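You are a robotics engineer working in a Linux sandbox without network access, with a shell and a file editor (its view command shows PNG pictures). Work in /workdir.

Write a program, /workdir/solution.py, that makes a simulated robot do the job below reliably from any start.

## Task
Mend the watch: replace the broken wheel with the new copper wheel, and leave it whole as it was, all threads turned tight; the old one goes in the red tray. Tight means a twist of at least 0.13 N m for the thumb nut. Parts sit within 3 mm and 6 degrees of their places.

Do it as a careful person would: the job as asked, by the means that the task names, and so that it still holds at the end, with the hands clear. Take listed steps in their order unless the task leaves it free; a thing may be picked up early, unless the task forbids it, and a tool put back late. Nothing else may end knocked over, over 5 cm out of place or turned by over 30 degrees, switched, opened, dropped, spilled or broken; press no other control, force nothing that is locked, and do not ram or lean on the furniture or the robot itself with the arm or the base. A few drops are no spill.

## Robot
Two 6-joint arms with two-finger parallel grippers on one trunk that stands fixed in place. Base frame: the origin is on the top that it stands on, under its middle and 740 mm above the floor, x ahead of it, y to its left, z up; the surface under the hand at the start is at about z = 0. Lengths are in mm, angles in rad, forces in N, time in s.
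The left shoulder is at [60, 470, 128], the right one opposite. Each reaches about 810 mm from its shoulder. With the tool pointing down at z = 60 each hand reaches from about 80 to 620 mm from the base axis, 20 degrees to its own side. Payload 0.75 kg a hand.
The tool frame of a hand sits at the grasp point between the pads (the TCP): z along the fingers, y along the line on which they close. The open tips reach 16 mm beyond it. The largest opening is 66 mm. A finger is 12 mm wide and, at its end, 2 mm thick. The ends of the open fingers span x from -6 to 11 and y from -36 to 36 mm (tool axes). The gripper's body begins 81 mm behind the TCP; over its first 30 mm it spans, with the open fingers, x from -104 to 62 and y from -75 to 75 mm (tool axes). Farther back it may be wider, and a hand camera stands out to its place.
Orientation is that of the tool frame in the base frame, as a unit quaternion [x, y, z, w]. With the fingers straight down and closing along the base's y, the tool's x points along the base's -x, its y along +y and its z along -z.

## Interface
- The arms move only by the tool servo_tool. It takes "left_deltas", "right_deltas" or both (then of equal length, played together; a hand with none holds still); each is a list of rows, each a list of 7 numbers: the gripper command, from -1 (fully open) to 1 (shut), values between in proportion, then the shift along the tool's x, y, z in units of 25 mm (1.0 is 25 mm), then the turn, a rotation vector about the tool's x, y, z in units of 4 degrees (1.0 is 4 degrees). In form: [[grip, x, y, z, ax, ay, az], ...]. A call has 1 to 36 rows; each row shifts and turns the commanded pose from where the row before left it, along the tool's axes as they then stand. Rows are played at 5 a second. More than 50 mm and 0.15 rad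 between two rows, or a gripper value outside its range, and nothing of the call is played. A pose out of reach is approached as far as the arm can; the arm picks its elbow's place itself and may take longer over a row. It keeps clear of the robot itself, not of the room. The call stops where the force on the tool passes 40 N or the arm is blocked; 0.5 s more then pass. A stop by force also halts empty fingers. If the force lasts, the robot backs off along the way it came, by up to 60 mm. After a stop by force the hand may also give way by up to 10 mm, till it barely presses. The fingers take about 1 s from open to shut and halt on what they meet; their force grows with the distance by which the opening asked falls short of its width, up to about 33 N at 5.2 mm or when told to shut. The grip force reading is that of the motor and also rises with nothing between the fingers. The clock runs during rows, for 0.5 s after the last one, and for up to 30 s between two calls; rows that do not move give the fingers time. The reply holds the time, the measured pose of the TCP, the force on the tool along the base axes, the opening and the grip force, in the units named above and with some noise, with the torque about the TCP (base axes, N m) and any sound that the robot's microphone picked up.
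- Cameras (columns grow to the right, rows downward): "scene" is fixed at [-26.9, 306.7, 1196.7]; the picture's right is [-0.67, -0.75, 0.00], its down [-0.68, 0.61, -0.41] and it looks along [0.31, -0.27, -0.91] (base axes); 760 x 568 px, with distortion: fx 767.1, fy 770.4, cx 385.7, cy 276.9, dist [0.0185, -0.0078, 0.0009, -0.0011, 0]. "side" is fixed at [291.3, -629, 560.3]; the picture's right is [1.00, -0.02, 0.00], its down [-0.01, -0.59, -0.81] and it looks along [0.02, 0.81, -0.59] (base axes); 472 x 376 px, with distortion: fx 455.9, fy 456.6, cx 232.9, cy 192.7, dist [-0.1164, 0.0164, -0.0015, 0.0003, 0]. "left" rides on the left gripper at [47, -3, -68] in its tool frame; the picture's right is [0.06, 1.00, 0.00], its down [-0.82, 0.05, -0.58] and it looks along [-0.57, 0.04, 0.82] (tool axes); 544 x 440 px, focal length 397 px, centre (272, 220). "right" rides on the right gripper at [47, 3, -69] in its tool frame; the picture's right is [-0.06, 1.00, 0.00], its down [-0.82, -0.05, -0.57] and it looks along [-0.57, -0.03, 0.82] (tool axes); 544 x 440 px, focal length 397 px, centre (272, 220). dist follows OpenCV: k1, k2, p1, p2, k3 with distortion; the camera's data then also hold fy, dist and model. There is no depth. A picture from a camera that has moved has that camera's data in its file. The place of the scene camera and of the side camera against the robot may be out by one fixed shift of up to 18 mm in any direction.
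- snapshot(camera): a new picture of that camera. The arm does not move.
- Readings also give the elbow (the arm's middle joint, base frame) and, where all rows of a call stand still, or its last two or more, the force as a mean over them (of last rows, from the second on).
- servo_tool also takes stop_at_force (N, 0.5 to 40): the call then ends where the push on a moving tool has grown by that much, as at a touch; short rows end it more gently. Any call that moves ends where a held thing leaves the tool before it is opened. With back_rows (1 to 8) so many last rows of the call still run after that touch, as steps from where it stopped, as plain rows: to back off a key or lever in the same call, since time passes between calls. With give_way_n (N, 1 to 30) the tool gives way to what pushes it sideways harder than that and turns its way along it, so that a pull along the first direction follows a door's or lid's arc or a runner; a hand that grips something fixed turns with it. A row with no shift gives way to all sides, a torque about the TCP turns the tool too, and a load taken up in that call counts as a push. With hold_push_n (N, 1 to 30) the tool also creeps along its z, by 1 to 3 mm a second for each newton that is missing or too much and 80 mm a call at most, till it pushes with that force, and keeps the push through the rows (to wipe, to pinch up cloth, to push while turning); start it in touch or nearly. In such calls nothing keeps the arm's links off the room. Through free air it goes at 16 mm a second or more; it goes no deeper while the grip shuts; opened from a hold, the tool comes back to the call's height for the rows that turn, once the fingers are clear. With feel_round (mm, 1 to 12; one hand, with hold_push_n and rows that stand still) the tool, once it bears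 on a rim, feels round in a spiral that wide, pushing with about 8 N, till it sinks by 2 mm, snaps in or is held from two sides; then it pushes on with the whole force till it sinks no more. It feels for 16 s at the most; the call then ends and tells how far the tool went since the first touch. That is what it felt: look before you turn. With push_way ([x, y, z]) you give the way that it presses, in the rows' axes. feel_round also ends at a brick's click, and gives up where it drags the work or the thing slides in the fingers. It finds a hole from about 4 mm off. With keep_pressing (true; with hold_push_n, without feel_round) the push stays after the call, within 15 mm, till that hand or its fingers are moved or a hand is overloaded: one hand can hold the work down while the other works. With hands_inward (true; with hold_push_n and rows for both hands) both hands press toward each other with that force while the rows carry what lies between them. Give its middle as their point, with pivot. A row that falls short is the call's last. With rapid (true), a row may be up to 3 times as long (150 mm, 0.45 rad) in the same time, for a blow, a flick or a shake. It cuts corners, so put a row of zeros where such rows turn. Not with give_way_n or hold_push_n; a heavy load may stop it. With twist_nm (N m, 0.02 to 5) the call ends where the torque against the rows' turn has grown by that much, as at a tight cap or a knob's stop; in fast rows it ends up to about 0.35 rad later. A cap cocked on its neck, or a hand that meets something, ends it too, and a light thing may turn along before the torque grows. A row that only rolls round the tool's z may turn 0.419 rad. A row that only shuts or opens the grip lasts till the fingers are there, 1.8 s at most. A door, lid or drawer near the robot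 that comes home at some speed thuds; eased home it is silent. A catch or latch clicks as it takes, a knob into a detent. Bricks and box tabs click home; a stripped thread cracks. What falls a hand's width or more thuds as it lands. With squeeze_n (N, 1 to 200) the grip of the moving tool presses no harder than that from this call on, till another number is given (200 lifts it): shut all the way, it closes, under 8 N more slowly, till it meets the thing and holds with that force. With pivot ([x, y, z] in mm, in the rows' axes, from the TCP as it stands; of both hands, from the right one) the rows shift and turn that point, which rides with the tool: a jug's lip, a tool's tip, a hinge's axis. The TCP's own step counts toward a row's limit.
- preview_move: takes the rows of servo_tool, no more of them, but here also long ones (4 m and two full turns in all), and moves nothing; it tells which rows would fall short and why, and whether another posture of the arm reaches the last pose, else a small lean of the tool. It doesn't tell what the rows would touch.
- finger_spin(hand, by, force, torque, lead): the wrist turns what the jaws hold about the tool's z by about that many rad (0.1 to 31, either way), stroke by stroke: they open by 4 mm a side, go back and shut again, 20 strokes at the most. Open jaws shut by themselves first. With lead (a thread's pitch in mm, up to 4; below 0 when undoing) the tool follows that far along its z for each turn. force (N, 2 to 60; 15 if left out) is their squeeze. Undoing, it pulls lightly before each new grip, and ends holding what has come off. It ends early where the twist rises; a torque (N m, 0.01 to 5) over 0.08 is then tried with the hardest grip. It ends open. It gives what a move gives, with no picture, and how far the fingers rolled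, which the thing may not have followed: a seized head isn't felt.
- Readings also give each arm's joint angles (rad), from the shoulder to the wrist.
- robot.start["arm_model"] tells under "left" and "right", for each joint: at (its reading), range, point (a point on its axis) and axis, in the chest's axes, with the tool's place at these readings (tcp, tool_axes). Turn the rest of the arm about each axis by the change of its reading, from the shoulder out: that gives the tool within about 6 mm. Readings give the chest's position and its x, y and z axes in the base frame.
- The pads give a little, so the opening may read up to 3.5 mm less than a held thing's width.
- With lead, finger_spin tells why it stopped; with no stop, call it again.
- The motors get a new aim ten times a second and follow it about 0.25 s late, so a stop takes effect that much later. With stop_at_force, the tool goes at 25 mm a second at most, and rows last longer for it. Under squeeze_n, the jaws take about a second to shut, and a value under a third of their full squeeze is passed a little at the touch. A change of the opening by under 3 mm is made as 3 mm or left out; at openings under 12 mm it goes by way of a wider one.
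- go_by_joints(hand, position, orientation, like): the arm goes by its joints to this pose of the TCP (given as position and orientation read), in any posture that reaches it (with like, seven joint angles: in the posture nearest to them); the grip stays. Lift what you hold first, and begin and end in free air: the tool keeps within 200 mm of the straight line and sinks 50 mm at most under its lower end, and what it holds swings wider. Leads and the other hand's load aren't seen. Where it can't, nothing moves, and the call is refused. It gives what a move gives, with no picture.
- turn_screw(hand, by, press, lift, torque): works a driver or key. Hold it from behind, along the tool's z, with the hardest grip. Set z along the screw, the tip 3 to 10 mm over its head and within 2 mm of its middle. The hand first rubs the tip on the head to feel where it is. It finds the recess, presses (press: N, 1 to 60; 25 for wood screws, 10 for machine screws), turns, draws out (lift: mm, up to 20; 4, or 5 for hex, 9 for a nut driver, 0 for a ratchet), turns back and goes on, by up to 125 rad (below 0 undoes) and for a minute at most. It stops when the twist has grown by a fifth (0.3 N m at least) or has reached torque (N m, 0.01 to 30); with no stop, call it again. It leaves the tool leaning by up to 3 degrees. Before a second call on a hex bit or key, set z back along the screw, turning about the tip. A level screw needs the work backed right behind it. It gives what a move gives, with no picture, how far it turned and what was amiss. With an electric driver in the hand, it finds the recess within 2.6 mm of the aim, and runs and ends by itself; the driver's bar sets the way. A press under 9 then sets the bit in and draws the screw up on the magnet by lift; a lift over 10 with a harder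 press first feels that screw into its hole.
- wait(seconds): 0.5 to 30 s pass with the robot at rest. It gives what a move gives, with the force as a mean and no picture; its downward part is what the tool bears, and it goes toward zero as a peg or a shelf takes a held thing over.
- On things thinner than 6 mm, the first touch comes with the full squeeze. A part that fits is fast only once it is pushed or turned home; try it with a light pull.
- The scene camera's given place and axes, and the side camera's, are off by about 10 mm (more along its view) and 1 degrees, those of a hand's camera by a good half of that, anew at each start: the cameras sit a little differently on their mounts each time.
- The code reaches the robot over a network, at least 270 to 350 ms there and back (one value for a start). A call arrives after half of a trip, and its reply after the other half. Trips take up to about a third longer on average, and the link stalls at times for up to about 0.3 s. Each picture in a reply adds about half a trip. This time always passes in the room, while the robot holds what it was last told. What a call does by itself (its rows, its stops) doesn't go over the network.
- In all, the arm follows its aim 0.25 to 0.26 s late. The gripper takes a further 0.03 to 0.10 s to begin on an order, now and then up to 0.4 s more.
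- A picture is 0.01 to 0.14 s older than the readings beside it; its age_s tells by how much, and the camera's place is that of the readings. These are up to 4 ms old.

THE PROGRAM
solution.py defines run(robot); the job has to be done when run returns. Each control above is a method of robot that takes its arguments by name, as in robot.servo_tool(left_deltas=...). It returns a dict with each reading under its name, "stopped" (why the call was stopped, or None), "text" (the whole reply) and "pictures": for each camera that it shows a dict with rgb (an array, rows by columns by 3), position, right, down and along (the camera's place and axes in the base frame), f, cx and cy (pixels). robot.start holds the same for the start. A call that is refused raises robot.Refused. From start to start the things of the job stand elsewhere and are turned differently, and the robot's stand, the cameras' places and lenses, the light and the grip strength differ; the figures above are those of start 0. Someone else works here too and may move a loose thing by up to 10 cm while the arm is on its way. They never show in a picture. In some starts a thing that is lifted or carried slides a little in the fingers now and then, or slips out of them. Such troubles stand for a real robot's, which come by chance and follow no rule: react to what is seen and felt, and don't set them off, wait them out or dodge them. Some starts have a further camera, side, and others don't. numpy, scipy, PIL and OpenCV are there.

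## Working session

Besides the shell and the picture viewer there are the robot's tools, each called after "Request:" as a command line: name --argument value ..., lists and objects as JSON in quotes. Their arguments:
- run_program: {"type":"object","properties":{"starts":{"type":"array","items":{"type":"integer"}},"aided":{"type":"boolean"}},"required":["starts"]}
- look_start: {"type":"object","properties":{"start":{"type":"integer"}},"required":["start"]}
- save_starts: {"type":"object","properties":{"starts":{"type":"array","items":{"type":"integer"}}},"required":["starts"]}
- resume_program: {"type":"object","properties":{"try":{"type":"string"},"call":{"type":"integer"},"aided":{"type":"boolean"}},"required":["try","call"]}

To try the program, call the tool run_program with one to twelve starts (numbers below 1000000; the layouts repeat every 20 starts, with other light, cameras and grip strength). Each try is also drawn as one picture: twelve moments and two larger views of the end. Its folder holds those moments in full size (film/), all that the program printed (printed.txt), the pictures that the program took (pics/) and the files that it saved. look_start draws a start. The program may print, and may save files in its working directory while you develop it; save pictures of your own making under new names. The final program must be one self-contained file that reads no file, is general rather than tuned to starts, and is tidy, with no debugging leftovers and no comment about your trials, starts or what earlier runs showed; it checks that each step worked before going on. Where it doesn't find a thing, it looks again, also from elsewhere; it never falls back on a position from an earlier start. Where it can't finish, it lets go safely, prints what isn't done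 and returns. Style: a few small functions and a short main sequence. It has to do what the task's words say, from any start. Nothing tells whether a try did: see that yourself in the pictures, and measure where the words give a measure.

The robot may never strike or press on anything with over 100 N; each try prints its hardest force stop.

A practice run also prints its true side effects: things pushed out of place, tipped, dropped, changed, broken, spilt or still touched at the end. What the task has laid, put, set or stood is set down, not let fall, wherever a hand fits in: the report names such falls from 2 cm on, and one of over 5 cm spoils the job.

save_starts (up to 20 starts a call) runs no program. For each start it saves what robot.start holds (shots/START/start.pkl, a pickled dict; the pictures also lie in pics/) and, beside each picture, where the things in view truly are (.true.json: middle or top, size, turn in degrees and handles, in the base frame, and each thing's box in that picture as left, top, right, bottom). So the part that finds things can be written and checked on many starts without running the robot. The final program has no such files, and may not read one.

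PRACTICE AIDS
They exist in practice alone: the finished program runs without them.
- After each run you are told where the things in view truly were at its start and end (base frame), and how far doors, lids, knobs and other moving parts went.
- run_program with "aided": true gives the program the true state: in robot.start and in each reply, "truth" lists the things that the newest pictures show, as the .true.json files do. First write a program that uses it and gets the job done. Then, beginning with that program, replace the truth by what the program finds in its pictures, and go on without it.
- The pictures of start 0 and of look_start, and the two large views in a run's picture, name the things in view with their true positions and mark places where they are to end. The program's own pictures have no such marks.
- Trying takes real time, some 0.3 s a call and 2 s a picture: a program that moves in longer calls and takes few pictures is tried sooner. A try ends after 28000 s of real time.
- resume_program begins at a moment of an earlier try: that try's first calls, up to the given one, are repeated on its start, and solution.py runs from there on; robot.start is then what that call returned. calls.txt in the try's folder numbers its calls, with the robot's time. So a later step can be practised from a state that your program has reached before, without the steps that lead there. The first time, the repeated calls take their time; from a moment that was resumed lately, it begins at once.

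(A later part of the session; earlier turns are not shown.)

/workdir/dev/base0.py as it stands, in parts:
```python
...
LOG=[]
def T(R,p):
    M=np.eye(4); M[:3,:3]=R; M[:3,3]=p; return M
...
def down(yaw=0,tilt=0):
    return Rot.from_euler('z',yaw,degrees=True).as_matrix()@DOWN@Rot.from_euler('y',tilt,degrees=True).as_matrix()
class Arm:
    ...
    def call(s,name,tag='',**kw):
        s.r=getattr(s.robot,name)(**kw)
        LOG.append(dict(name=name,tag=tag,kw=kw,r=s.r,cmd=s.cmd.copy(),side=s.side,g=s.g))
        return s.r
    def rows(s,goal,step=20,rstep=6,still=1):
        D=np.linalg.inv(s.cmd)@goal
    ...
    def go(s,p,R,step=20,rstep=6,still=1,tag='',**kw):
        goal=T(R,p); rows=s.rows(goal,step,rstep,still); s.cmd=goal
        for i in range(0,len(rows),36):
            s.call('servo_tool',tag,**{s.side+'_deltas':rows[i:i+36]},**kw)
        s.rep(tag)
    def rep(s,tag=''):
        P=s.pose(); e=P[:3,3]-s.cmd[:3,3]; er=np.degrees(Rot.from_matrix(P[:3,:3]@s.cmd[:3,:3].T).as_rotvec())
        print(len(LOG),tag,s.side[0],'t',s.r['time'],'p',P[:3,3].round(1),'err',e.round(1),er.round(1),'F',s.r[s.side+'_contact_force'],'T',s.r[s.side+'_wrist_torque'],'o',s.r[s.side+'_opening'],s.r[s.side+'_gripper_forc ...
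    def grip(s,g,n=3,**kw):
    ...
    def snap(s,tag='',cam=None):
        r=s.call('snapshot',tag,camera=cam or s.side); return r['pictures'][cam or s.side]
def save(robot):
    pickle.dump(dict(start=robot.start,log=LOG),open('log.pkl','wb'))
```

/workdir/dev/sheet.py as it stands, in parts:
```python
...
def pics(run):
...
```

View /workdir/v/s.png

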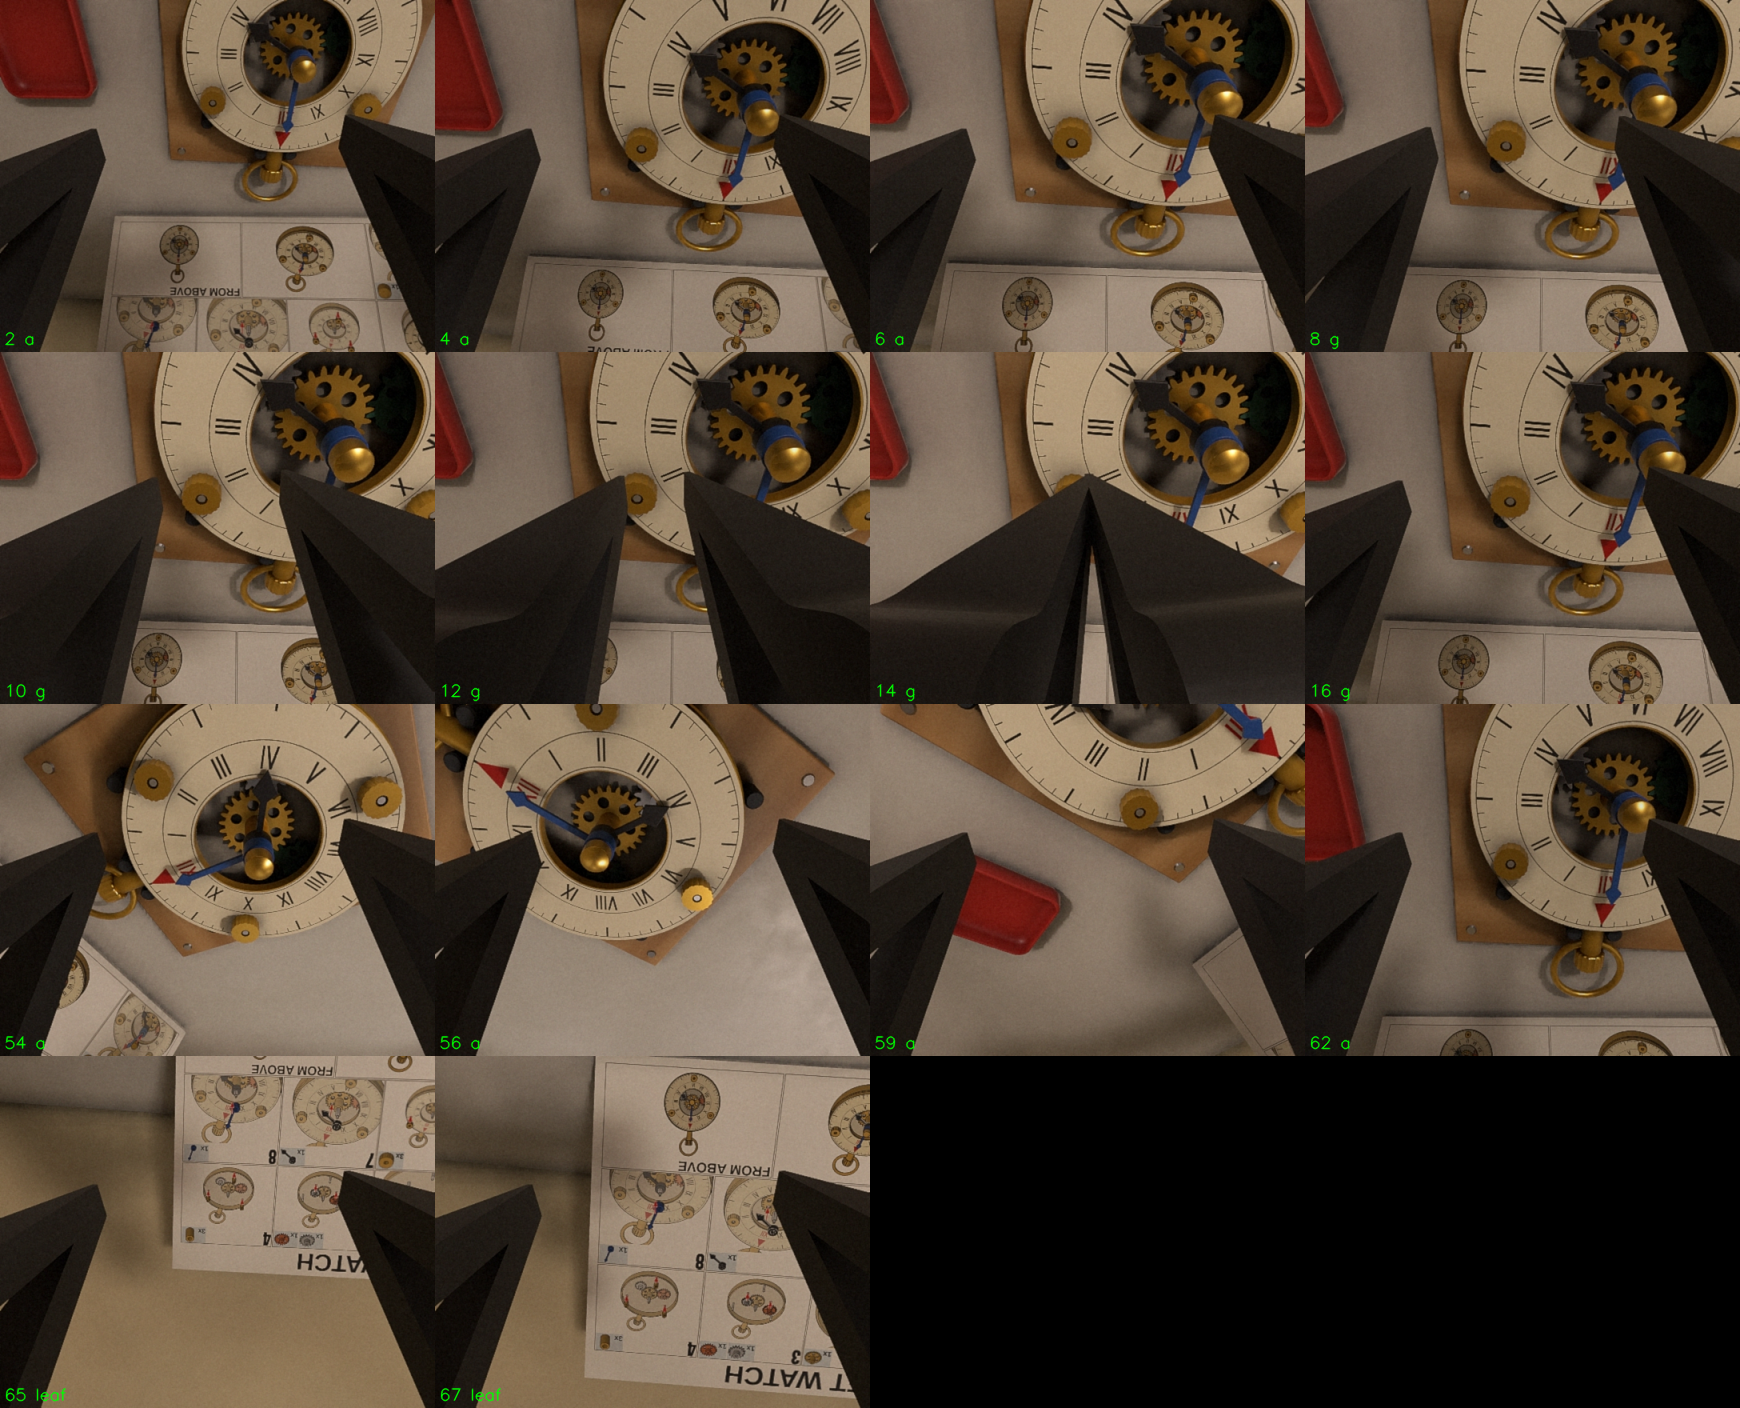

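```bash
cd /workdir; python3 - <<'EOF'
import re
s=open('dev/base0.py').read()
s=s.replace("s.r=getattr(s.robot,name)(**kw)\n        LOG.append(dict(name=name,tag=tag,kw=kw,r=s.r,cmd=s.cmd.copy(),side=s.side,g=s.g))\n        return s.r",
"r=getattr(s.robot,name)(**kw)\n        if 'time' in r: s.r=r\n        LOG.append(dict(name=name,tag=tag,kw=kw,r=r,cmd=s.cmd.copy(),side=s.side,g=s.g))\n        return r")
s=s.replace("        print(len(LOG),tag","        if QUIET: return\n        print(len(LOG),tag").replace("LOG=[]","LOG=[]; QUIET=False")
open('dev/base0.py','w').write(s)
EOF
cat > dev/e2.py <<'EOF'
QUIET=True
def run(robot):
    try: main(robot)
    finally: save(robot)
def main(robot):
    L=Arm(robot,'left'); R=Arm(robot,'right')
    tr={t['name']:t for t in robot.start['truth']}
    c=np.array(tr['dial ring']['centre']); c[2]=0
    R.go([250,-300,230],down())
    A=L
    A.go(c+[-20,0,200],down()); A.snap('a')
    A.go(c+[-20,0,140],down()); A.snap('a')
    for i in range(6): A.call('wait','w',seconds=1)
    A.go(c+[0,0,105],down()); A.snap('a')
    for i in range(4): A.call('wait','w',seconds=1)
    for i in range(4): A.go(A.cmd[:3,3],down(),tag='still')
    for ax in range(3):
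        e=np.eye(3)[ax]
        for i in range(5): A.go(A.cmd[:3,3]+1.5*e,down(),tag='+%d'%ax)
        for i in range(5): A.go(A.cmd[:3,3]-1.5*e,down(),tag='-%d'%ax)
    rng=np.random.default_rng(0)
    for i in range(30):
        A.go(c+[0,0,125]+rng.uniform(-15,15,3),Rot.from_rotvec(rng.uniform(-.08,.08,3)).as_matrix()@down(),tag='rand')
    for yaw in (-90,-45,45,90,135):
        A.go(c+[0,0,110],down(yaw)); A.snap('yaw')
    A.go(c+[0,0,110],down(0))
    A.go(c+[-20,20,120],down(-60,0))
    A.go(c+[-40,100,90],down(-60,-40)); A.snap('side')
    A.go(c+[-15,40,80],down(-60,-40)); A.snap('side')
    A.go(c+[0,50,140],down(0,0))
    for y in (150,50,-20):
        A.go([500,c[1]+y,200],down(0,-25)); A.snap('leaf')
        A.go([470,c[1]+y,130],down(0,-25)); A.snap('leaf')
    A.go([300,250,230],down())
EOF
cat dev/base0.py dev/e2.py > solution.py
```

```text
(no output)
```

Request:
run_program --starts '[0,7]' --aided true

```text
start 0: the program ran to its end; ended at 175 s after 111 calls; force stops 0; side effects: none; picture: runs/003_start0/film.png
truly, at the start (base frame, mm): brass centre wheel middle [318.0, 60.0, 27.0], turned -90.0 degrees; copper wheel middle [145.0, -134.0, 9.0], turned -156.0 degrees; small steel wheel middle [298.0, 25.0, 21.0], turned 71.0 degrees; dial ring middle [318.0, 60.0, 36.0], turned -90.0 degrees; short hour hand middle [309.0, 44.0, 46.0], turned 150.0 degrees; long minute hand middle [343.0, 60.0, 56.0], turned -90.0 degrees; thumb nut middle [354.0, -2.0, 45.0], turned -90.0 degrees; thumb nut middle [354.0, 122.0, 45.0], turned -90.0 degrees; thumb nut middle [246.0, 60.0, 45.0], turned -90.0 degrees; centre cap middle [318.0, 60.0, 68.0], turned -90.0 degrees; broken wheel middle [307.0, 103.0, 21.0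], turned -66.0 degrees; watch scrap top [321.0, -151.0, 4.0], turned 2.0 degrees; watch case middle [358.0, 60.0, 38.0], turned -90.0 degrees; red tray middle [321.0, -151.0, 10.0], turned 2.0 degrees; leaflet middle [621.0, 91.0, 133.0], turned -87.0 degrees; green plug middle [407.0, 518.0, 6.0], turned -90.0 degrees
truly, at the end (base frame, mm): brass centre wheel middle [318.0, 60.0, 27.0], turned -90.0 degrees; copper wheel middle [145.0, -134.0, 9.0], turned -156.0 degrees; small steel wheel middle [298.0, 25.0, 21.0], turned 71.0 degrees; dial ring middle [318.0, 60.0, 36.0], turned -90.0 degrees; short hour hand middle [309.0, 44.0, 46.0], turned 150.0 degrees; long minute hand middle [343.0, 60.0, 56.0], turned -90.0 degrees; thumb nut middle [354.0, -2.0, 45.0], turned -90.0 degrees; thumb nut middle [354.0, 122.0, 45.0], turned -90.0 degrees; thumb nut middle [246.0, 60.0, 45.0], turned -90.0 degrees; centre cap middle [318.0, 60.0, 68.0], turned -90.0 degrees; broken wheel middle [307.0, 103.0, 21.0], turned -66.0 degrees; watch scrap top [321.0, -151.0, 4.0], turned 2.0 degrees; red tray middle [321.0, -151.0, 10.0], turned 2.0 degrees; watch case middle [358.0, 60.0, 38.0], turned -90.0 degrees; green plug middle [407.0, 518.0, 6.0], turned -90.0 degrees; leaflet middle [621.0, 91.0, 133.0], turned -87.0 degrees

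start 7: the program ran to its end; ended at 167 s after 111 calls; force stops 0; side effects: none; picture: runs/003_start7/film.png
truly, at the start (base frame, mm): brass centre wheel middle [318.0, 60.0, 27.0], turned -90.0 degrees; copper wheel middle [171.0, -212.0, 9.0], turned 27.0 degrees; small steel wheel middle [298.0, 25.0, 21.0], turned 71.0 degrees; dial ring middle [318.0, 60.0, 36.0], turned -90.0 degrees; short hour hand middle [309.0, 44.0, 46.0], turned 150.0 degrees; long minute hand middle [343.0, 60.0, 56.0], turned -90.0 degrees; thumb nut middle [354.0, -2.0, 45.0], turned -90.0 degrees; thumb nut middle [354.0, 122.0, 45.0], turned -90.0 degrees; thumb nut middle [246.0, 60.0, 45.0], turned -90.0 degrees; centre cap middle [318.0, 60.0, 68.0], turned -90.0 degrees; broken wheel middle [307.0, 103.0, 21.0], turned -66.0 degrees; watch scrap top [281.0, -163.0, 4.0], turned -133.0 degrees; red tray middle [281.0, -163.0, 10.0], turned -133.0 degrees; watch case middle [358.0, 60.0, 38.0], turned -90.0 degrees; leaflet middle [607.0, 108.0, 133.0], turned -88.0 degrees; green plug middle [407.0, 518.0, 6.0], turned -90.0 degrees
truly, at the end (base frame, mm): brass centre wheel middle [318.0, 60.0, 27.0], turned -90.0 degrees; copper wheel middle [171.0, -212.0, 9.0], turned 27.0 degrees; small steel wheel middle [298.0, 25.0, 21.0], turned 71.0 degrees; dial ring middle [318.0, 60.0, 36.0], turned -90.0 degrees; short hour hand middle [309.0, 44.0, 46.0], turned 150.0 degrees; long minute hand middle [343.0, 60.0, 56.0], turned -90.0 degrees; thumb nut middle [354.0, -2.0, 45.0], turned -90.0 degrees; thumb nut middle [354.0, 122.0, 45.0], turned -90.0 degrees; thumb nut middle [246.0, 60.0, 45.0], turned -90.0 degrees; centre cap middle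 [318.0, 60.0, 68.0], turned -90.0 degrees; broken wheel middle [307.0, 103.0, 21.0], turned -66.0 degrees; watch scrap top [281.0, -163.0, 4.0], turned -133.0 degrees; red tray middle [281.0, -163.0, 10.0], turned -133.0 degrees; watch case middle [358.0, 60.0, 38.0], turned -90.0 degrees; leaflet middle [607.0, 108.0, 133.0], turned -88.0 degrees; green plug middle [407.0, 518.0, 6.0], turned -90.0 degrees
```

```bash
cd /workdir; ls runs
```

```text
002_start0
003_start0
003_start7
```

```bash
cd /workdir; ls -l --time-style=full-iso runs/003_start*/log.pkl; python3 dev/sheet.py runs/003_start0 80:120 4 0.85
```

```text
-rw-r--r-- 1 agent agent 15232924 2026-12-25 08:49:38.675904437 +0000 runs/003_start0/log.pkl
-rw-r--r-- 1 agent agent 15232834 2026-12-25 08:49:26.935904007 +0000 runs/003_start7/log.pkl
```

View /workdir/v/s.png

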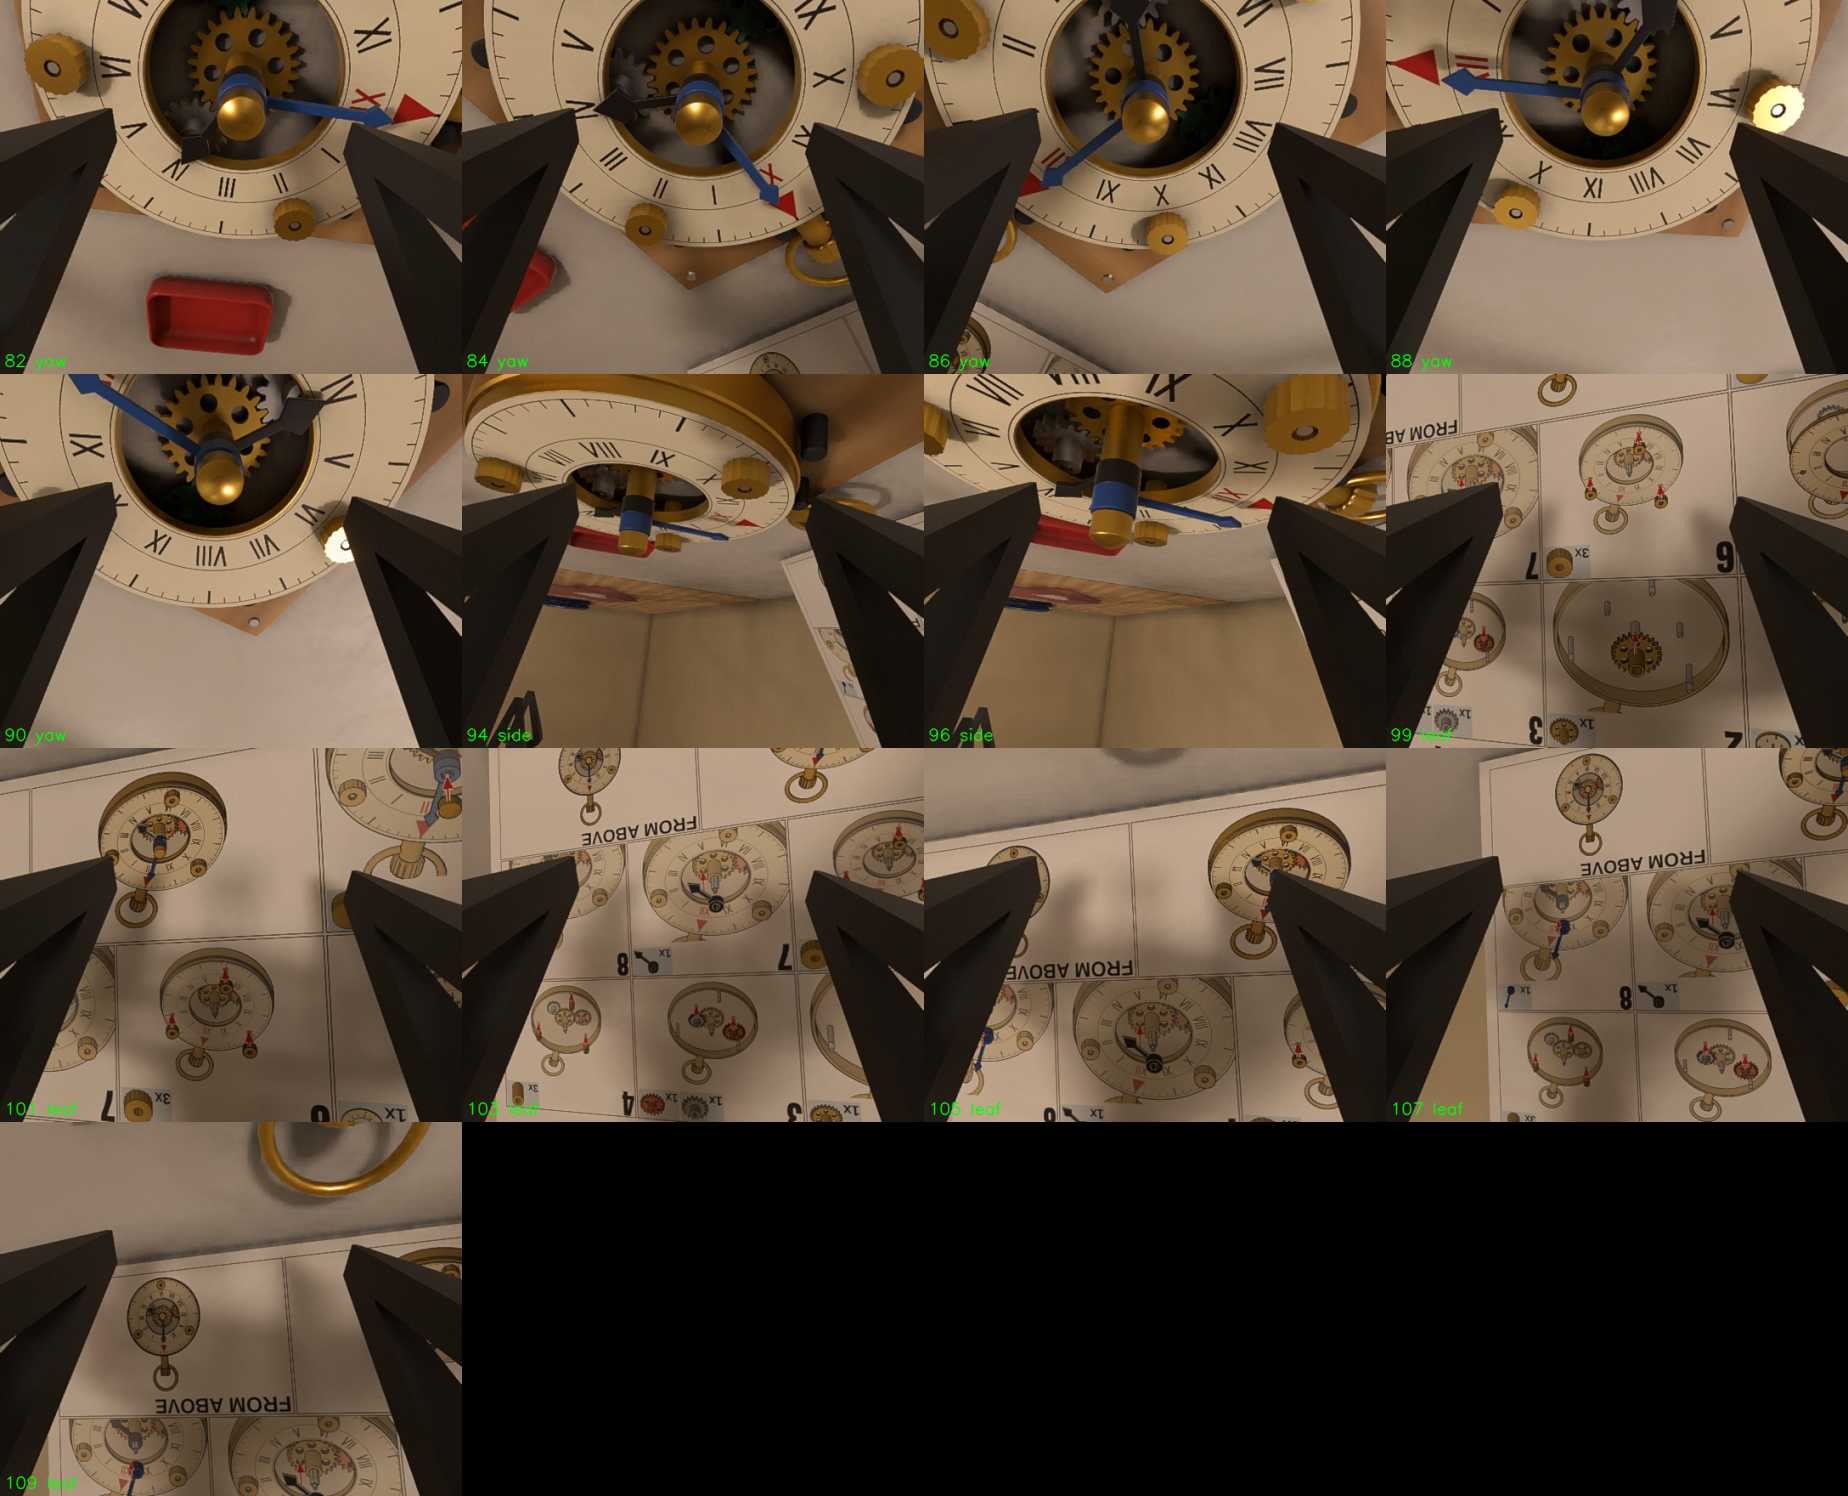

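```bash
cd /workdir; cat > dev/crop.py <<'EOF'
import sys,cv2,numpy as np
sys.path.insert(0,'/workdir/dev')
from sheet import pics
def crops(run,specs,out='v/c.png',size=480,cols=3,gain=1.0):
    P={p[0]:p[3] for p in pics(run)}
    rows=(len(specs)+cols-1)//cols
    W=np.zeros((rows*size,cols*size,3),np.uint8)
    for k,(i,x,y,r) in enumerate(specs):
        s=size/(2*r); M=np.array([[s,0,-(x-r)*s],[0,s,-(y-r)*s]])
        im=cv2.warpAffine(P[i],M,(size,size),flags=cv2.INTER_CUBIC)
        im=(255*(im/255.)**(1/gain)).clip(0,255).astype(np.uint8)
        cv2.putText(im,f'{i} ({x},{y}) r{r}',(4,size-8),0,0.5,(0,255,0),1,cv2.LINE_AA)
        W[k//cols*size:k//cols*size+size,k%cols*size:k%cols*size+size]=im
    cv2.imwrite(out,W[...,::-1])
if __name__=='__main__':
    crops(sys.argv[1],eval(sys.argv[2]),gain=float(sys.argv[3]) if len(sys.argv)>3 else 1,cols=int(sys.argv[4]) if len(sys.argv)>4 else 3)
EOF
python3 dev/crop.py runs/003_start0 "[(105,270,350,50),(109,160,400,50),(101,510,50,50),(99,300,320,110),(96,250,140,100),(96,450,60,70)]" 1.5
```

```text
(no output)
```

View /workdir/v/c.png

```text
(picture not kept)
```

```bash
cd /workdir; cat > dev/kin.py <<'EOF'
import numpy as np
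from scipy.spatial.transform import Rotation as Rot
class Kin:
    def __init__(s,start,side):
        m=start['arm_model'][side]; k=[0,1,3,4,5,6]
        s.at=np.array(m['at'])[k]; s.pt=np.array(m['point'])[k]+[0,0,128]; s.ax=np.array(m['axis'])[k]; s.ax/=np.linalg.norm(s.ax,axis=1)[:,None]
        s.M=np.eye(4); s.M[:3,:3]=Rot.from_matrix(np.array(m['tool_axes']).T).as_matrix(); s.M[:3,3]=np.array(m['tcp'])+[0,0,128]
    def fk(s,q,jac=False):
        A=np.eye(4); ax=[];pt=[]
        for i in range(6):
            ax.append(A[:3,:3]@s.ax[i]); pt.append(A[:3,:3]@s.pt[i]+A[:3,3])
            B=np.eye(4); B[:3,:3]=Rot.from_rotvec(s.ax[i]*(q[i]-s.at[i])).as_matrix(); B[:3,3]=s.pt[i]-B[:3,:3]@s.pt[i]; A=A@B
        P=A@s.M
        if not jac: return P
        J=np.array([np.r_[np.cross(a,P[:3,3]-p),a] for a,p in zip(ax,pt)]).T
        return P,J
    def ik(s,G,q):
        q=np.array(q,float)
        for i in range(30):
            P,J=s.fk(q,True); e=np.r_[G[:3,3]-P[:3,3],Rot.from_matrix(G[:3,:3]@P[:3,:3].T).as_rotvec()]
            d=np.linalg.solve(J,e); q+=d*min(1,0.3/np.abs(d).max()) if np.abs(d).max()>0 else 0
            if np.abs(d).max()<1e-8: break
        return q
EOF
cat > dev/an1.py <<'EOF'
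import pickle,sys,numpy as np
sys.path.insert(0,'dev')
from kin import *
np.set_printoptions(linewidth=200,suppress=True,precision=1)
d=pickle.load(open(sys.argv[1]+'/log.pkl','rb')); side='left'
K=Kin(d['start'],side)
for i,e in enumerate(d['log'][:int(sys.argv[2])]):
    r=e['r']
    if 'time' not in r or e['side']!=side: continue
    q=np.array(r[side+'_joint angles'])[[0,1,3,4,5,6]]
    P=np.eye(4); P[:3,:3]=Rot.from_quat(r[side+'_orientation']).as_matrix(); P[:3,3]=r[side+'_position']
    Pq,J=K.fk(q,True); qc=K.ik(e['cmd'],q); qp=K.ik(P,q)
    tau=J.T@np.r_[np.array(r[side+'_contact_force'])/1000,r[side+'_wrist_torque']]
    print(i,e['tag'].ljust(5),'%.1f'%r['time'],'e',P[:3,3]-e['cmd'][:3,3],'q-qc',np.array2string((qp-qc)*1000,formatter={'float':lambda x:'%5.1f'%x}),'tau',np.array2string(tau,formatter={'float':lambda x:'%5.2f'%x}))
EOF
python3 dev/an1.py runs/003_start0 72
```

```text
1       6.2 e [-2.   2.2  0.2] q-qc [  4.4 -11.6  17.7  -7.2  -5.6   3.9] tau [-0.02  1.09  3.18  0.05  2.02 -0.03]
3       8.4 e [-0.4 -0.2  6.1] q-qc [  3.8  -9.0  -6.1  -6.7   6.7   6.5] tau [-0.15 -1.56 -1.22  0.02 -0.01 -0.02]
5 w     10.8 e [-0.6  0.2  5.5] q-qc [  3.4  -8.4  -5.1  -6.0   7.8   6.1] tau [-0.13 -1.27 -0.75  0.05  0.21  0.01]
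6 w     12.7 e [-0.7  0.3  5.1] q-qc [  3.5  -8.7  -3.2  -6.0   6.2   6.2] tau [ 0.11 -1.23 -0.45  0.09  0.41 -0.01]
7 w     14.5 e [-0.6  0.2  4.5] q-qc [  3.8  -6.7  -4.4  -7.0   7.2   6.6] tau [ 0.00 -1.28 -0.76  0.08  0.17  0.02]
8 w     16.4 e [-0.6  0.3  4.2] q-qc [  3.7  -6.9  -3.1  -7.0   6.0   6.5] tau [ 0.29 -0.68 -0.46  0.19  0.09  0.04]
9 w     18.3 e [-0.8  0.3  4.1] q-qc [  4.5  -5.9  -4.3  -8.0   8.0   7.4] tau [ 0.08 -0.81 -0.23  0.06  0.33 -0.00]
10 w     20.2 e [-0.8  0.3  3.8] q-qc [  3.8  -5.1  -4.7  -6.2   8.5   6.5] tau [-0.33 -0.84 -0.13 -0.09  0.41 -0.01]
11       21.9 e [-0.9 -2.7  4.9] q-qc [  7.6  -2.1 -13.2  -7.6   8.3  13.1] tau [ 0.06 -1.46 -1.08  0.07  0.02  0.02]
13 w     24.3 e [-0.8 -2.5  4.3] q-qc [  6.9  -0.1 -14.5  -6.9  10.3  12.3] tau [ 0.22 -1.10 -0.62  0.16  0.19  0.05]
14 w     26.4 e [-0.8 -2.3  3.8] q-qc [  6.7  -0.3 -12.3  -6.9   8.5  12.1] tau [ 0.58 -0.56 -0.25  0.26  0.18  0.03]
15 w     28.2 e [-0.7 -2.2  3.5] q-qc [  6.9   1.0 -13.5  -8.0  10.0  12.4] tau [-0.18 -0.93 -0.45 -0.06  0.22  0.02]
16 w     30.1 e [-0.7 -2.1  3.1] q-qc [  6.8   1.0 -12.1  -8.0   8.7  12.3] tau [ 0.06 -0.50 -0.09  0.07  0.29  0.04]
17 still 31.4 e [-0.9 -2.1  2.7] q-qc [  6.4   1.6 -11.9  -6.3   8.8  11.7] tau [ 0.17 -0.70 -0.08  0.09  0.38 -0.00]
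18 still 32.7 e [-0.9 -2.   2.5] q-qc [  7.4   1.9 -11.7  -9.1   9.0  13.2] tau [ 0.05 -0.51 -0.00  0.05  0.35 -0.01]
19 still 33.9 e [-0.9 -2.   2.3] q-qc [  7.4   2.1 -11.2  -9.1   8.4  13.2] tau [ 0.10 -0.64 -0.19  0.09  0.25 -0.00]
20 still 35.2 e [-0.5 -1.8  2.4] q-qc [  6.5   2.2 -11.7  -9.1   8.7  12.3] tau [-0.61 -0.62 -0.21 -0.24  0.20 -0.00]
21 +0    36.5 e [-1.8 -1.4  1.7] q-qc [  8.8   0.2  -6.1 -10.2   6.8  14.8] tau [ 0.25  0.61  2.27  0.12  1.51  0.02]
22 +0    37.8 e [-0.8  0.1  0.5] q-qc [  4.7  -0.9  -0.2  -8.4   3.0  10.4] tau [ 0.23  0.47  2.49  0.14  1.77  0.05]
23 +0    39.1 e [-0.2 -0.1  0.3] q-qc [  3.9   1.0  -2.7  -8.4   3.5   7.5] tau [ 0.00  0.65  3.15 -0.01  2.11  0.00]
24 +0    40.3 e [-1.  -0.2 -0.2] q-qc [  5.3   0.1   0.5  -8.4   1.2   9.0] tau [ 0.01  0.84  3.03  0.03  1.89  0.03]
25 +0    41.6 e [-0.5 -0.2  0.6] q-qc [  4.5   0.5  -2.8  -8.4   4.2   8.1] tau [-0.31  1.43  3.62 -0.09  2.08  0.01]
26 -0    42.9 e [ 1.1 -0.3  0.7] q-qc [  1.8   3.9  -8.8  -8.4   6.7   5.5] tau [-0.31  0.82  2.17 -0.10  1.22  0.01]
27 -0    44.2 e [ 2.6 -0.3  0.6] q-qc [ -0.8   6.9 -13.4  -8.4   8.4   2.9] tau [-0.01 -0.90 -1.64  0.01 -0.87 -0.01]
28 -0    45.4 e [ 3.4  0.4 -0.2] q-qc [ -3.2   8.9 -14.0  -7.8   9.7   0.4] tau [-0.38 -0.88 -2.26 -0.16 -1.26 -0.01]
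29 -0    46.7 e [ 3.   0.8 -2.2] q-qc [ -2.8  11.5 -11.6  -8.3   9.1   0.9] tau [ 0.10 -1.08 -2.58  0.08 -1.40 -0.02]
30 -0    48.0 e [ 2.6  0.7 -4.3] q-qc [ -2.2  14.7  -9.6  -7.6   6.7   1.4] tau [-0.02 -1.06 -2.77  0.00 -1.55 -0.01]
31 +1    49.3 e [ 2.1  0.1 -5.4] q-qc [ -0.9  18.4 -11.9  -7.0   8.1   2.5] tau [-0.33 -0.42 -2.75 -0.14 -1.83  0.01]
32 +1    50.5 e [ 1.5 -0.7 -6.5] q-qc [  1.4  21.7 -13.6  -8.1   8.2   5.2] tau [-0.04 -0.01 -2.64  0.02 -1.94  0.01]
33 +1    51.8 e [ 0.7 -0.9 -9. ] q-qc [  3.2  26.0 -12.0  -8.5   6.8   7.1] tau [ 0.20 -0.50 -3.69  0.08 -2.56  0.02]
34 +1    53.1 e [ 0.1 -0.6 -8.2] q-qc [  4.0  23.3 -10.1  -8.6   7.6   7.9] tau [-0.30 -0.73 -3.61 -0.14 -2.36  0.03]
35 +1    54.3 e [ 0.4 -1.2 -8.1] q-qc [  4.1  25.5 -14.1  -8.6   9.3   8.1] tau [ 0.24  0.01 -3.14  0.04 -2.33 -0.01]
36 -1    55.6 e [ 0.4  0.4 -7.9] q-qc [  2.3  20.6  -6.7  -8.6   6.9   6.3] tau [-0.22  0.75 -0.27 -0.06 -0.42  0.02]
37 -1    56.9 e [ 0.7  1.4 -7.4] q-qc [  0.3  16.6  -1.9  -7.5   4.3   3.9] tau [-0.03  1.37  1.92  0.00  0.82  0.02]
38 -1    58.2 e [ 1.4  2.  -5.5] q-qc [ -1.6   9.4   3.3  -7.7  -0.9   2.1] tau [-0.13  2.09  2.52 -0.07  0.80 -0.02]
39 -1    59.5 e [ 2.4  1.7 -2.4] q-qc [ -2.5   5.8  -1.4  -8.9   1.9   1.4] tau [-0.61  1.18  2.48 -0.24  1.23  0.01]
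40 -1    60.8 e [ 2.5  2.5 -0.2] q-qc [ -3.5   1.9  -2.4  -8.9   6.8   0.3] tau [-0.08  1.25  2.86 -0.05  1.51 -0.02]
41 +2    62.0 e [ 1.9  2.3 -1.5] q-qc [ -2.3   2.3   1.3  -8.9   2.7   1.6] tau [-0.09  1.22  1.66 -0.04  0.58 -0.03]
42 +2    63.3 e [ 1.4  2.2 -2.1] q-qc [ -1.5   4.1   0.5  -8.2   4.5   2.1] tau [-0.32  1.40  2.81 -0.13  1.42 -0.01]
43 +2    64.6 e [ 1.3  2.3 -3.3] q-qc [ -1.5   4.4   3.9  -8.2   0.7   2.2] tau [-0.32  1.09  1.76 -0.14  0.70 -0.03]
44 +2    65.8 e [ 1.2  2.  -4.2] q-qc [ -0.5   7.0   2.8  -9.3   1.0   3.3] tau [-0.24  1.15  2.08 -0.10  0.92 -0.01]
45 +2    67.1 e [ 0.8  1.8 -4.4] q-qc [ -0.0   5.7   5.6  -8.2  -2.2   3.5] tau [ 0.31  1.28  1.97  0.14  0.77  0.02]
46 -2    68.4 e [ 0.9  1.7 -2.7] q-qc [ -0.1   5.0   0.9  -8.2   3.1   3.5] tau [-0.42  0.38  0.39 -0.18  0.32  0.02]
47 -2    69.7 e [ 1.   1.3 -1.2] q-qc [  0.4   3.4  -1.5  -8.9   4.4   4.1] tau [ 0.48 -0.35 -0.34  0.19  0.07 -0.02]
48 -2    71.0 e [1.7 0.4 0.1] q-qc [  0.4   4.6  -7.8  -9.5   6.9   4.3] tau [-0.23 -0.66 -1.10 -0.11 -0.38 -0.02]
49 -2    72.2 e [1.9 0.1 1.4] q-qc [  0.2   1.7  -7.5  -9.1   5.0   4.0] tau [ 0.14 -1.32 -1.70  0.05 -0.55 -0.02]
50 -2    73.5 e [ 2.3 -0.1  3. ] q-qc [ -0.2   1.9 -13.3  -9.1  10.5   3.6] tau [ 0.01 -0.73 -0.35 -0.04  0.24 -0.01]
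51 rand  75.0 e [ 0.2  1.3 -2.3] q-qc [  2.2   6.7  -3.9 -10.4   9.0  -1.4] tau [-0.12  0.72  1.76 -0.22  1.23 -0.02]
52 rand  76.6 e [1.5 0.8 1.4] q-qc [ -3.1  -2.2  -1.1  -1.1   0.6   4.5] tau [-0.83  1.03  3.24 -0.27  2.08  0.00]
53 rand  78.1 e [-1.1  1.2  0.9] q-qc [  4.7  -2.9   1.3 -10.7   6.2   1.4] tau [ 0.38  0.20  1.81  0.01  1.62 -0.01]
54 rand  79.6 e [ 1.5  0.3 -7.8] q-qc [ -1.4  21.2  -8.3  -4.1   6.0  -0.1] tau [ 0.00 -0.24 -3.69  0.17 -2.66  0.00]
55 rand  81.0 e [ 0.8  1.7 -0.4] q-qc [ -2.8  -5.4  10.5  -1.1  -6.7  -0.8] tau [-0.37  1.62  3.65 -0.07  2.21 -0.03]
56 rand  82.5 e [ 2.2 -0.9 -4.3] q-qc [  0.5  17.3 -14.3  -8.4   6.6   9.9] tau [ 0.01 -0.37 -2.53  0.06 -1.79  0.01]
57 rand  84.1 e [ 0.1 -2.2 -7.6] q-qc [  5.6  25.3 -14.9  -8.0   9.2   5.3] tau [ 0.08 -0.59 -3.75 -0.02 -2.55 -0.03]
58 rand  85.6 e [-1.1  1.2 -0. ] q-qc [  3.2 -10.8  18.3  -6.1 -13.5   5.0] tau [ 0.11  0.93  3.22  0.25  2.06  0.01]
59 rand  87.0 e [-0.2 -1.3 -8.9] q-qc [  6.7  20.0  -2.2 -11.6  -2.5  10.5] tau [ 0.34 -0.60 -3.42  0.17 -2.26  0.03]
60 rand  88.5 e [ 0.3  2.1 -1.1] q-qc [  0.3  -6.9  15.4  -7.4 -10.0  -0.5] tau [-0.52  1.28  3.37 -0.04  2.01 -0.01]
61 rand  90.0 e [ 0.5 -0.6  1.6] q-qc [  3.6   5.4 -14.1  -9.6  13.9   1.3] tau [ 0.11 -0.97 -1.00  0.03 -0.28 -0.01]
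62 rand  91.5 e [ 2.  -0.7 -7.9] q-qc [  1.8  25.4 -14.2 -11.4   8.9   6.2] tau [ 0.52 -0.18 -3.55  0.21 -2.48 -0.00]
63 rand  92.7 e [-1.1  0.7 -0.2] q-qc [  3.5  -4.7   8.1  -5.6  -4.5  -0.7] tau [ 0.11  1.15  3.31  0.10  1.88  0.02]
64 rand  94.2 e [-2.7  0.6  0.7] q-qc [  5.0  -5.3   6.5  -2.9   2.1   9.6] tau [-0.02  0.76  3.09  0.11  2.06  0.04]
65 rand  95.5 e [ 1.  -1.3 -7.5] q-qc [  1.8  22.5 -10.7  -5.1   4.9   2.1] tau [ 0.29 -0.06 -3.29  0.06 -2.78  0.03]
66 rand  97.0 e [-0.2  2.6  1. ] q-qc [  0.9  -8.3  10.5  -8.6  -1.3   8.8] tau [ 0.15  1.00  3.24 -0.02  1.98  0.02]
67 rand  98.5 e [ 0.6 -0.9 -7.9] q-qc [  2.5  23.0  -9.6  -6.2   6.8  10.1] tau [ 0.22 -0.14 -3.03  0.09 -2.21  0.02]
68 rand  100.0 e [ 0.8 -2.1  3.7] q-qc [  5.0  -0.6 -11.5  -9.9   3.5   1.8] tau [-0.14 -1.44 -1.26 -0.19 -0.16 -0.08]
69 rand  101.5 e [ 3.1  0.7 -7.5] q-qc [ -0.9  22.2 -10.4 -13.2   7.6   9.1] tau [ 0.07 -0.56 -3.47  0.02 -2.31 -0.03]
70 rand  103.0 e [-1.   0.2  0.9] q-qc [  5.2  -5.4   5.1  -9.2  -2.9  11.6] tau [ 0.56  1.18  3.38  0.03  2.04  0.01]
71 rand  104.5 e [-0.1 -1.7 -0.5] q-qc [  2.1   3.6  -4.2  -0.2  -1.8  -2.5] tau [ 0.10 -0.07  0.17  0.11  0.01 -0.01]
```

```bash
cd /workdir; python3 - <<'EOF'
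import pickle,numpy as np
from scipy.spatial.transform import Rotation as Rot
np.set_printoptions(linewidth=200,suppress=True,precision=3)
for i in range(0,20,2):
    d=pickle.load(open(f'shots/{i}/start.pkl','rb'))
    s=''
    for side in ('left','right'):
        p=d['pictures'][side]; R=Rot.from_quat(d[side+'_orientation']).as_matrix()
        s+=f"{p['f']} {p['cx']} {p['cy']} {p.get('dist')} {p['rgb'].shape[:2]} {(R.T@(p['position']-d[side+'_position'])).round(1)} {R.T@p['along']} {R.T@p['right']} | "
    print(i,s,d['pictures']['scene']['f'],d['pictures']['scene']['rgb'].shape)
EOF
python3 dev/sheet.py runs/003_start0 2,4,12 3 1.2
```

```text
0 397.0 272.0 220.0 None (440, 544) [ 46.5  -3.7 -67.5] [-0.576  0.035  0.817] [ 0.06   0.998 -0.   ] | 397.0 272.0 220.0 None (440, 544) [ 46.6   1.9 -69.3] [-0.574 -0.036  0.818] [-0.062  0.998 -0.   ] |  767.1 (568, 760, 3)
2 397.0 272.0 220.0 None (440, 544) [ 47.2  -1.8 -67.6] [-0.575  0.033  0.817] [0.06  0.998 0.002] | 397.0 272.0 220.0 None (440, 544) [ 46.6   3.7 -69. ] [-0.575 -0.037  0.818] [-0.061  0.998  0.002] |  698.3 (568, 760, 3)
4 397.0 272.0 220.0 None (440, 544) [ 46.6  -3.9 -67.6] [-0.572  0.035  0.819] [ 0.059  0.998 -0.001] | 397.0 272.0 220.0 None (440, 544) [ 47.4   2.1 -69. ] [-0.573 -0.035  0.819] [-0.061  0.998 -0.   ] |  767.1 (568, 760, 3)
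6 397.0 272.0 220.0 None (440, 544) [ 47.8  -3.2 -67.7] [-0.572  0.036  0.819] [ 0.062  0.998 -0.   ] | 397.0 272.0 220.0 None (440, 544) [ 47.3   3.1 -68.7] [-0.573 -0.034  0.819] [-0.06   0.998  0.   ] |  767.1 (568, 760, 3)
8 397.0 272.0 220.0 None (440, 544) [ 46.5  -3.  -67.8] [-0.574  0.036  0.818] [0.062 0.998 0.   ] | 397.0 272.0 220.0 None (440, 544) [ 46.7   2.4 -68.8] [-0.573 -0.035  0.819] [-0.06   0.998  0.001] |  767.1 (568, 760, 3)
10 397.0 272.0 220.0 None (440, 544) [ 47.7  -2.5 -67.7] [-0.574  0.037  0.818] [ 0.061  0.998 -0.002] | 397.0 272.0 220.0 None (440, 544) [ 47.5   3.1 -69.1] [-0.574 -0.034  0.818] [-0.06   0.998 -0.001] |  767.1 (568, 760, 3)
12 397.0 272.0 220.0 None (440, 544) [ 48.   -3.1 -67.3] [-0.574  0.036  0.818] [ 0.062  0.998 -0.   ] | 397.0 272.0 220.0 None (440, 544) [ 47.7   3.4 -69. ] [-0.575 -0.035  0.818] [-0.059  0.998  0.001] |  761.6 (568, 760, 3)
14 397.0 272.0 220.0 None (440, 544) [ 47.3  -3.5 -67.1] [-0.574  0.032  0.818] [0.058 0.998 0.002] | 397.0 272.0 220.0 None (440, 544) [ 48.    2.3 -69.2] [-0.574 -0.035  0.818] [-0.061  0.998  0.   ] |  767.1 (568, 760, 3)
16 397.0 272.0 220.0 None (440, 544) [ 47.3  -2.4 -67.6] [-0.574  0.036  0.818] [ 0.06   0.998 -0.002] | 397.0 272.0 220.0 None (440, 544) [ 47.    3.6 -69.1] [-0.572 -0.034  0.819] [-0.06   0.998 -0.001] |  767.1 (568, 760, 3)
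18 397.0 272.0 220.0 None (440, 544) [ 46.4  -3.4 -67.7] [-0.575  0.035  0.817] [ 0.059  0.998 -0.001] | 397.0 272.0 220.0 None (440, 544) [ 47.    1.8 -69.1] [-0.574 -0.034  0.818] [-0.06   0.998 -0.001] |  688.8 (568, 760, 3)
```

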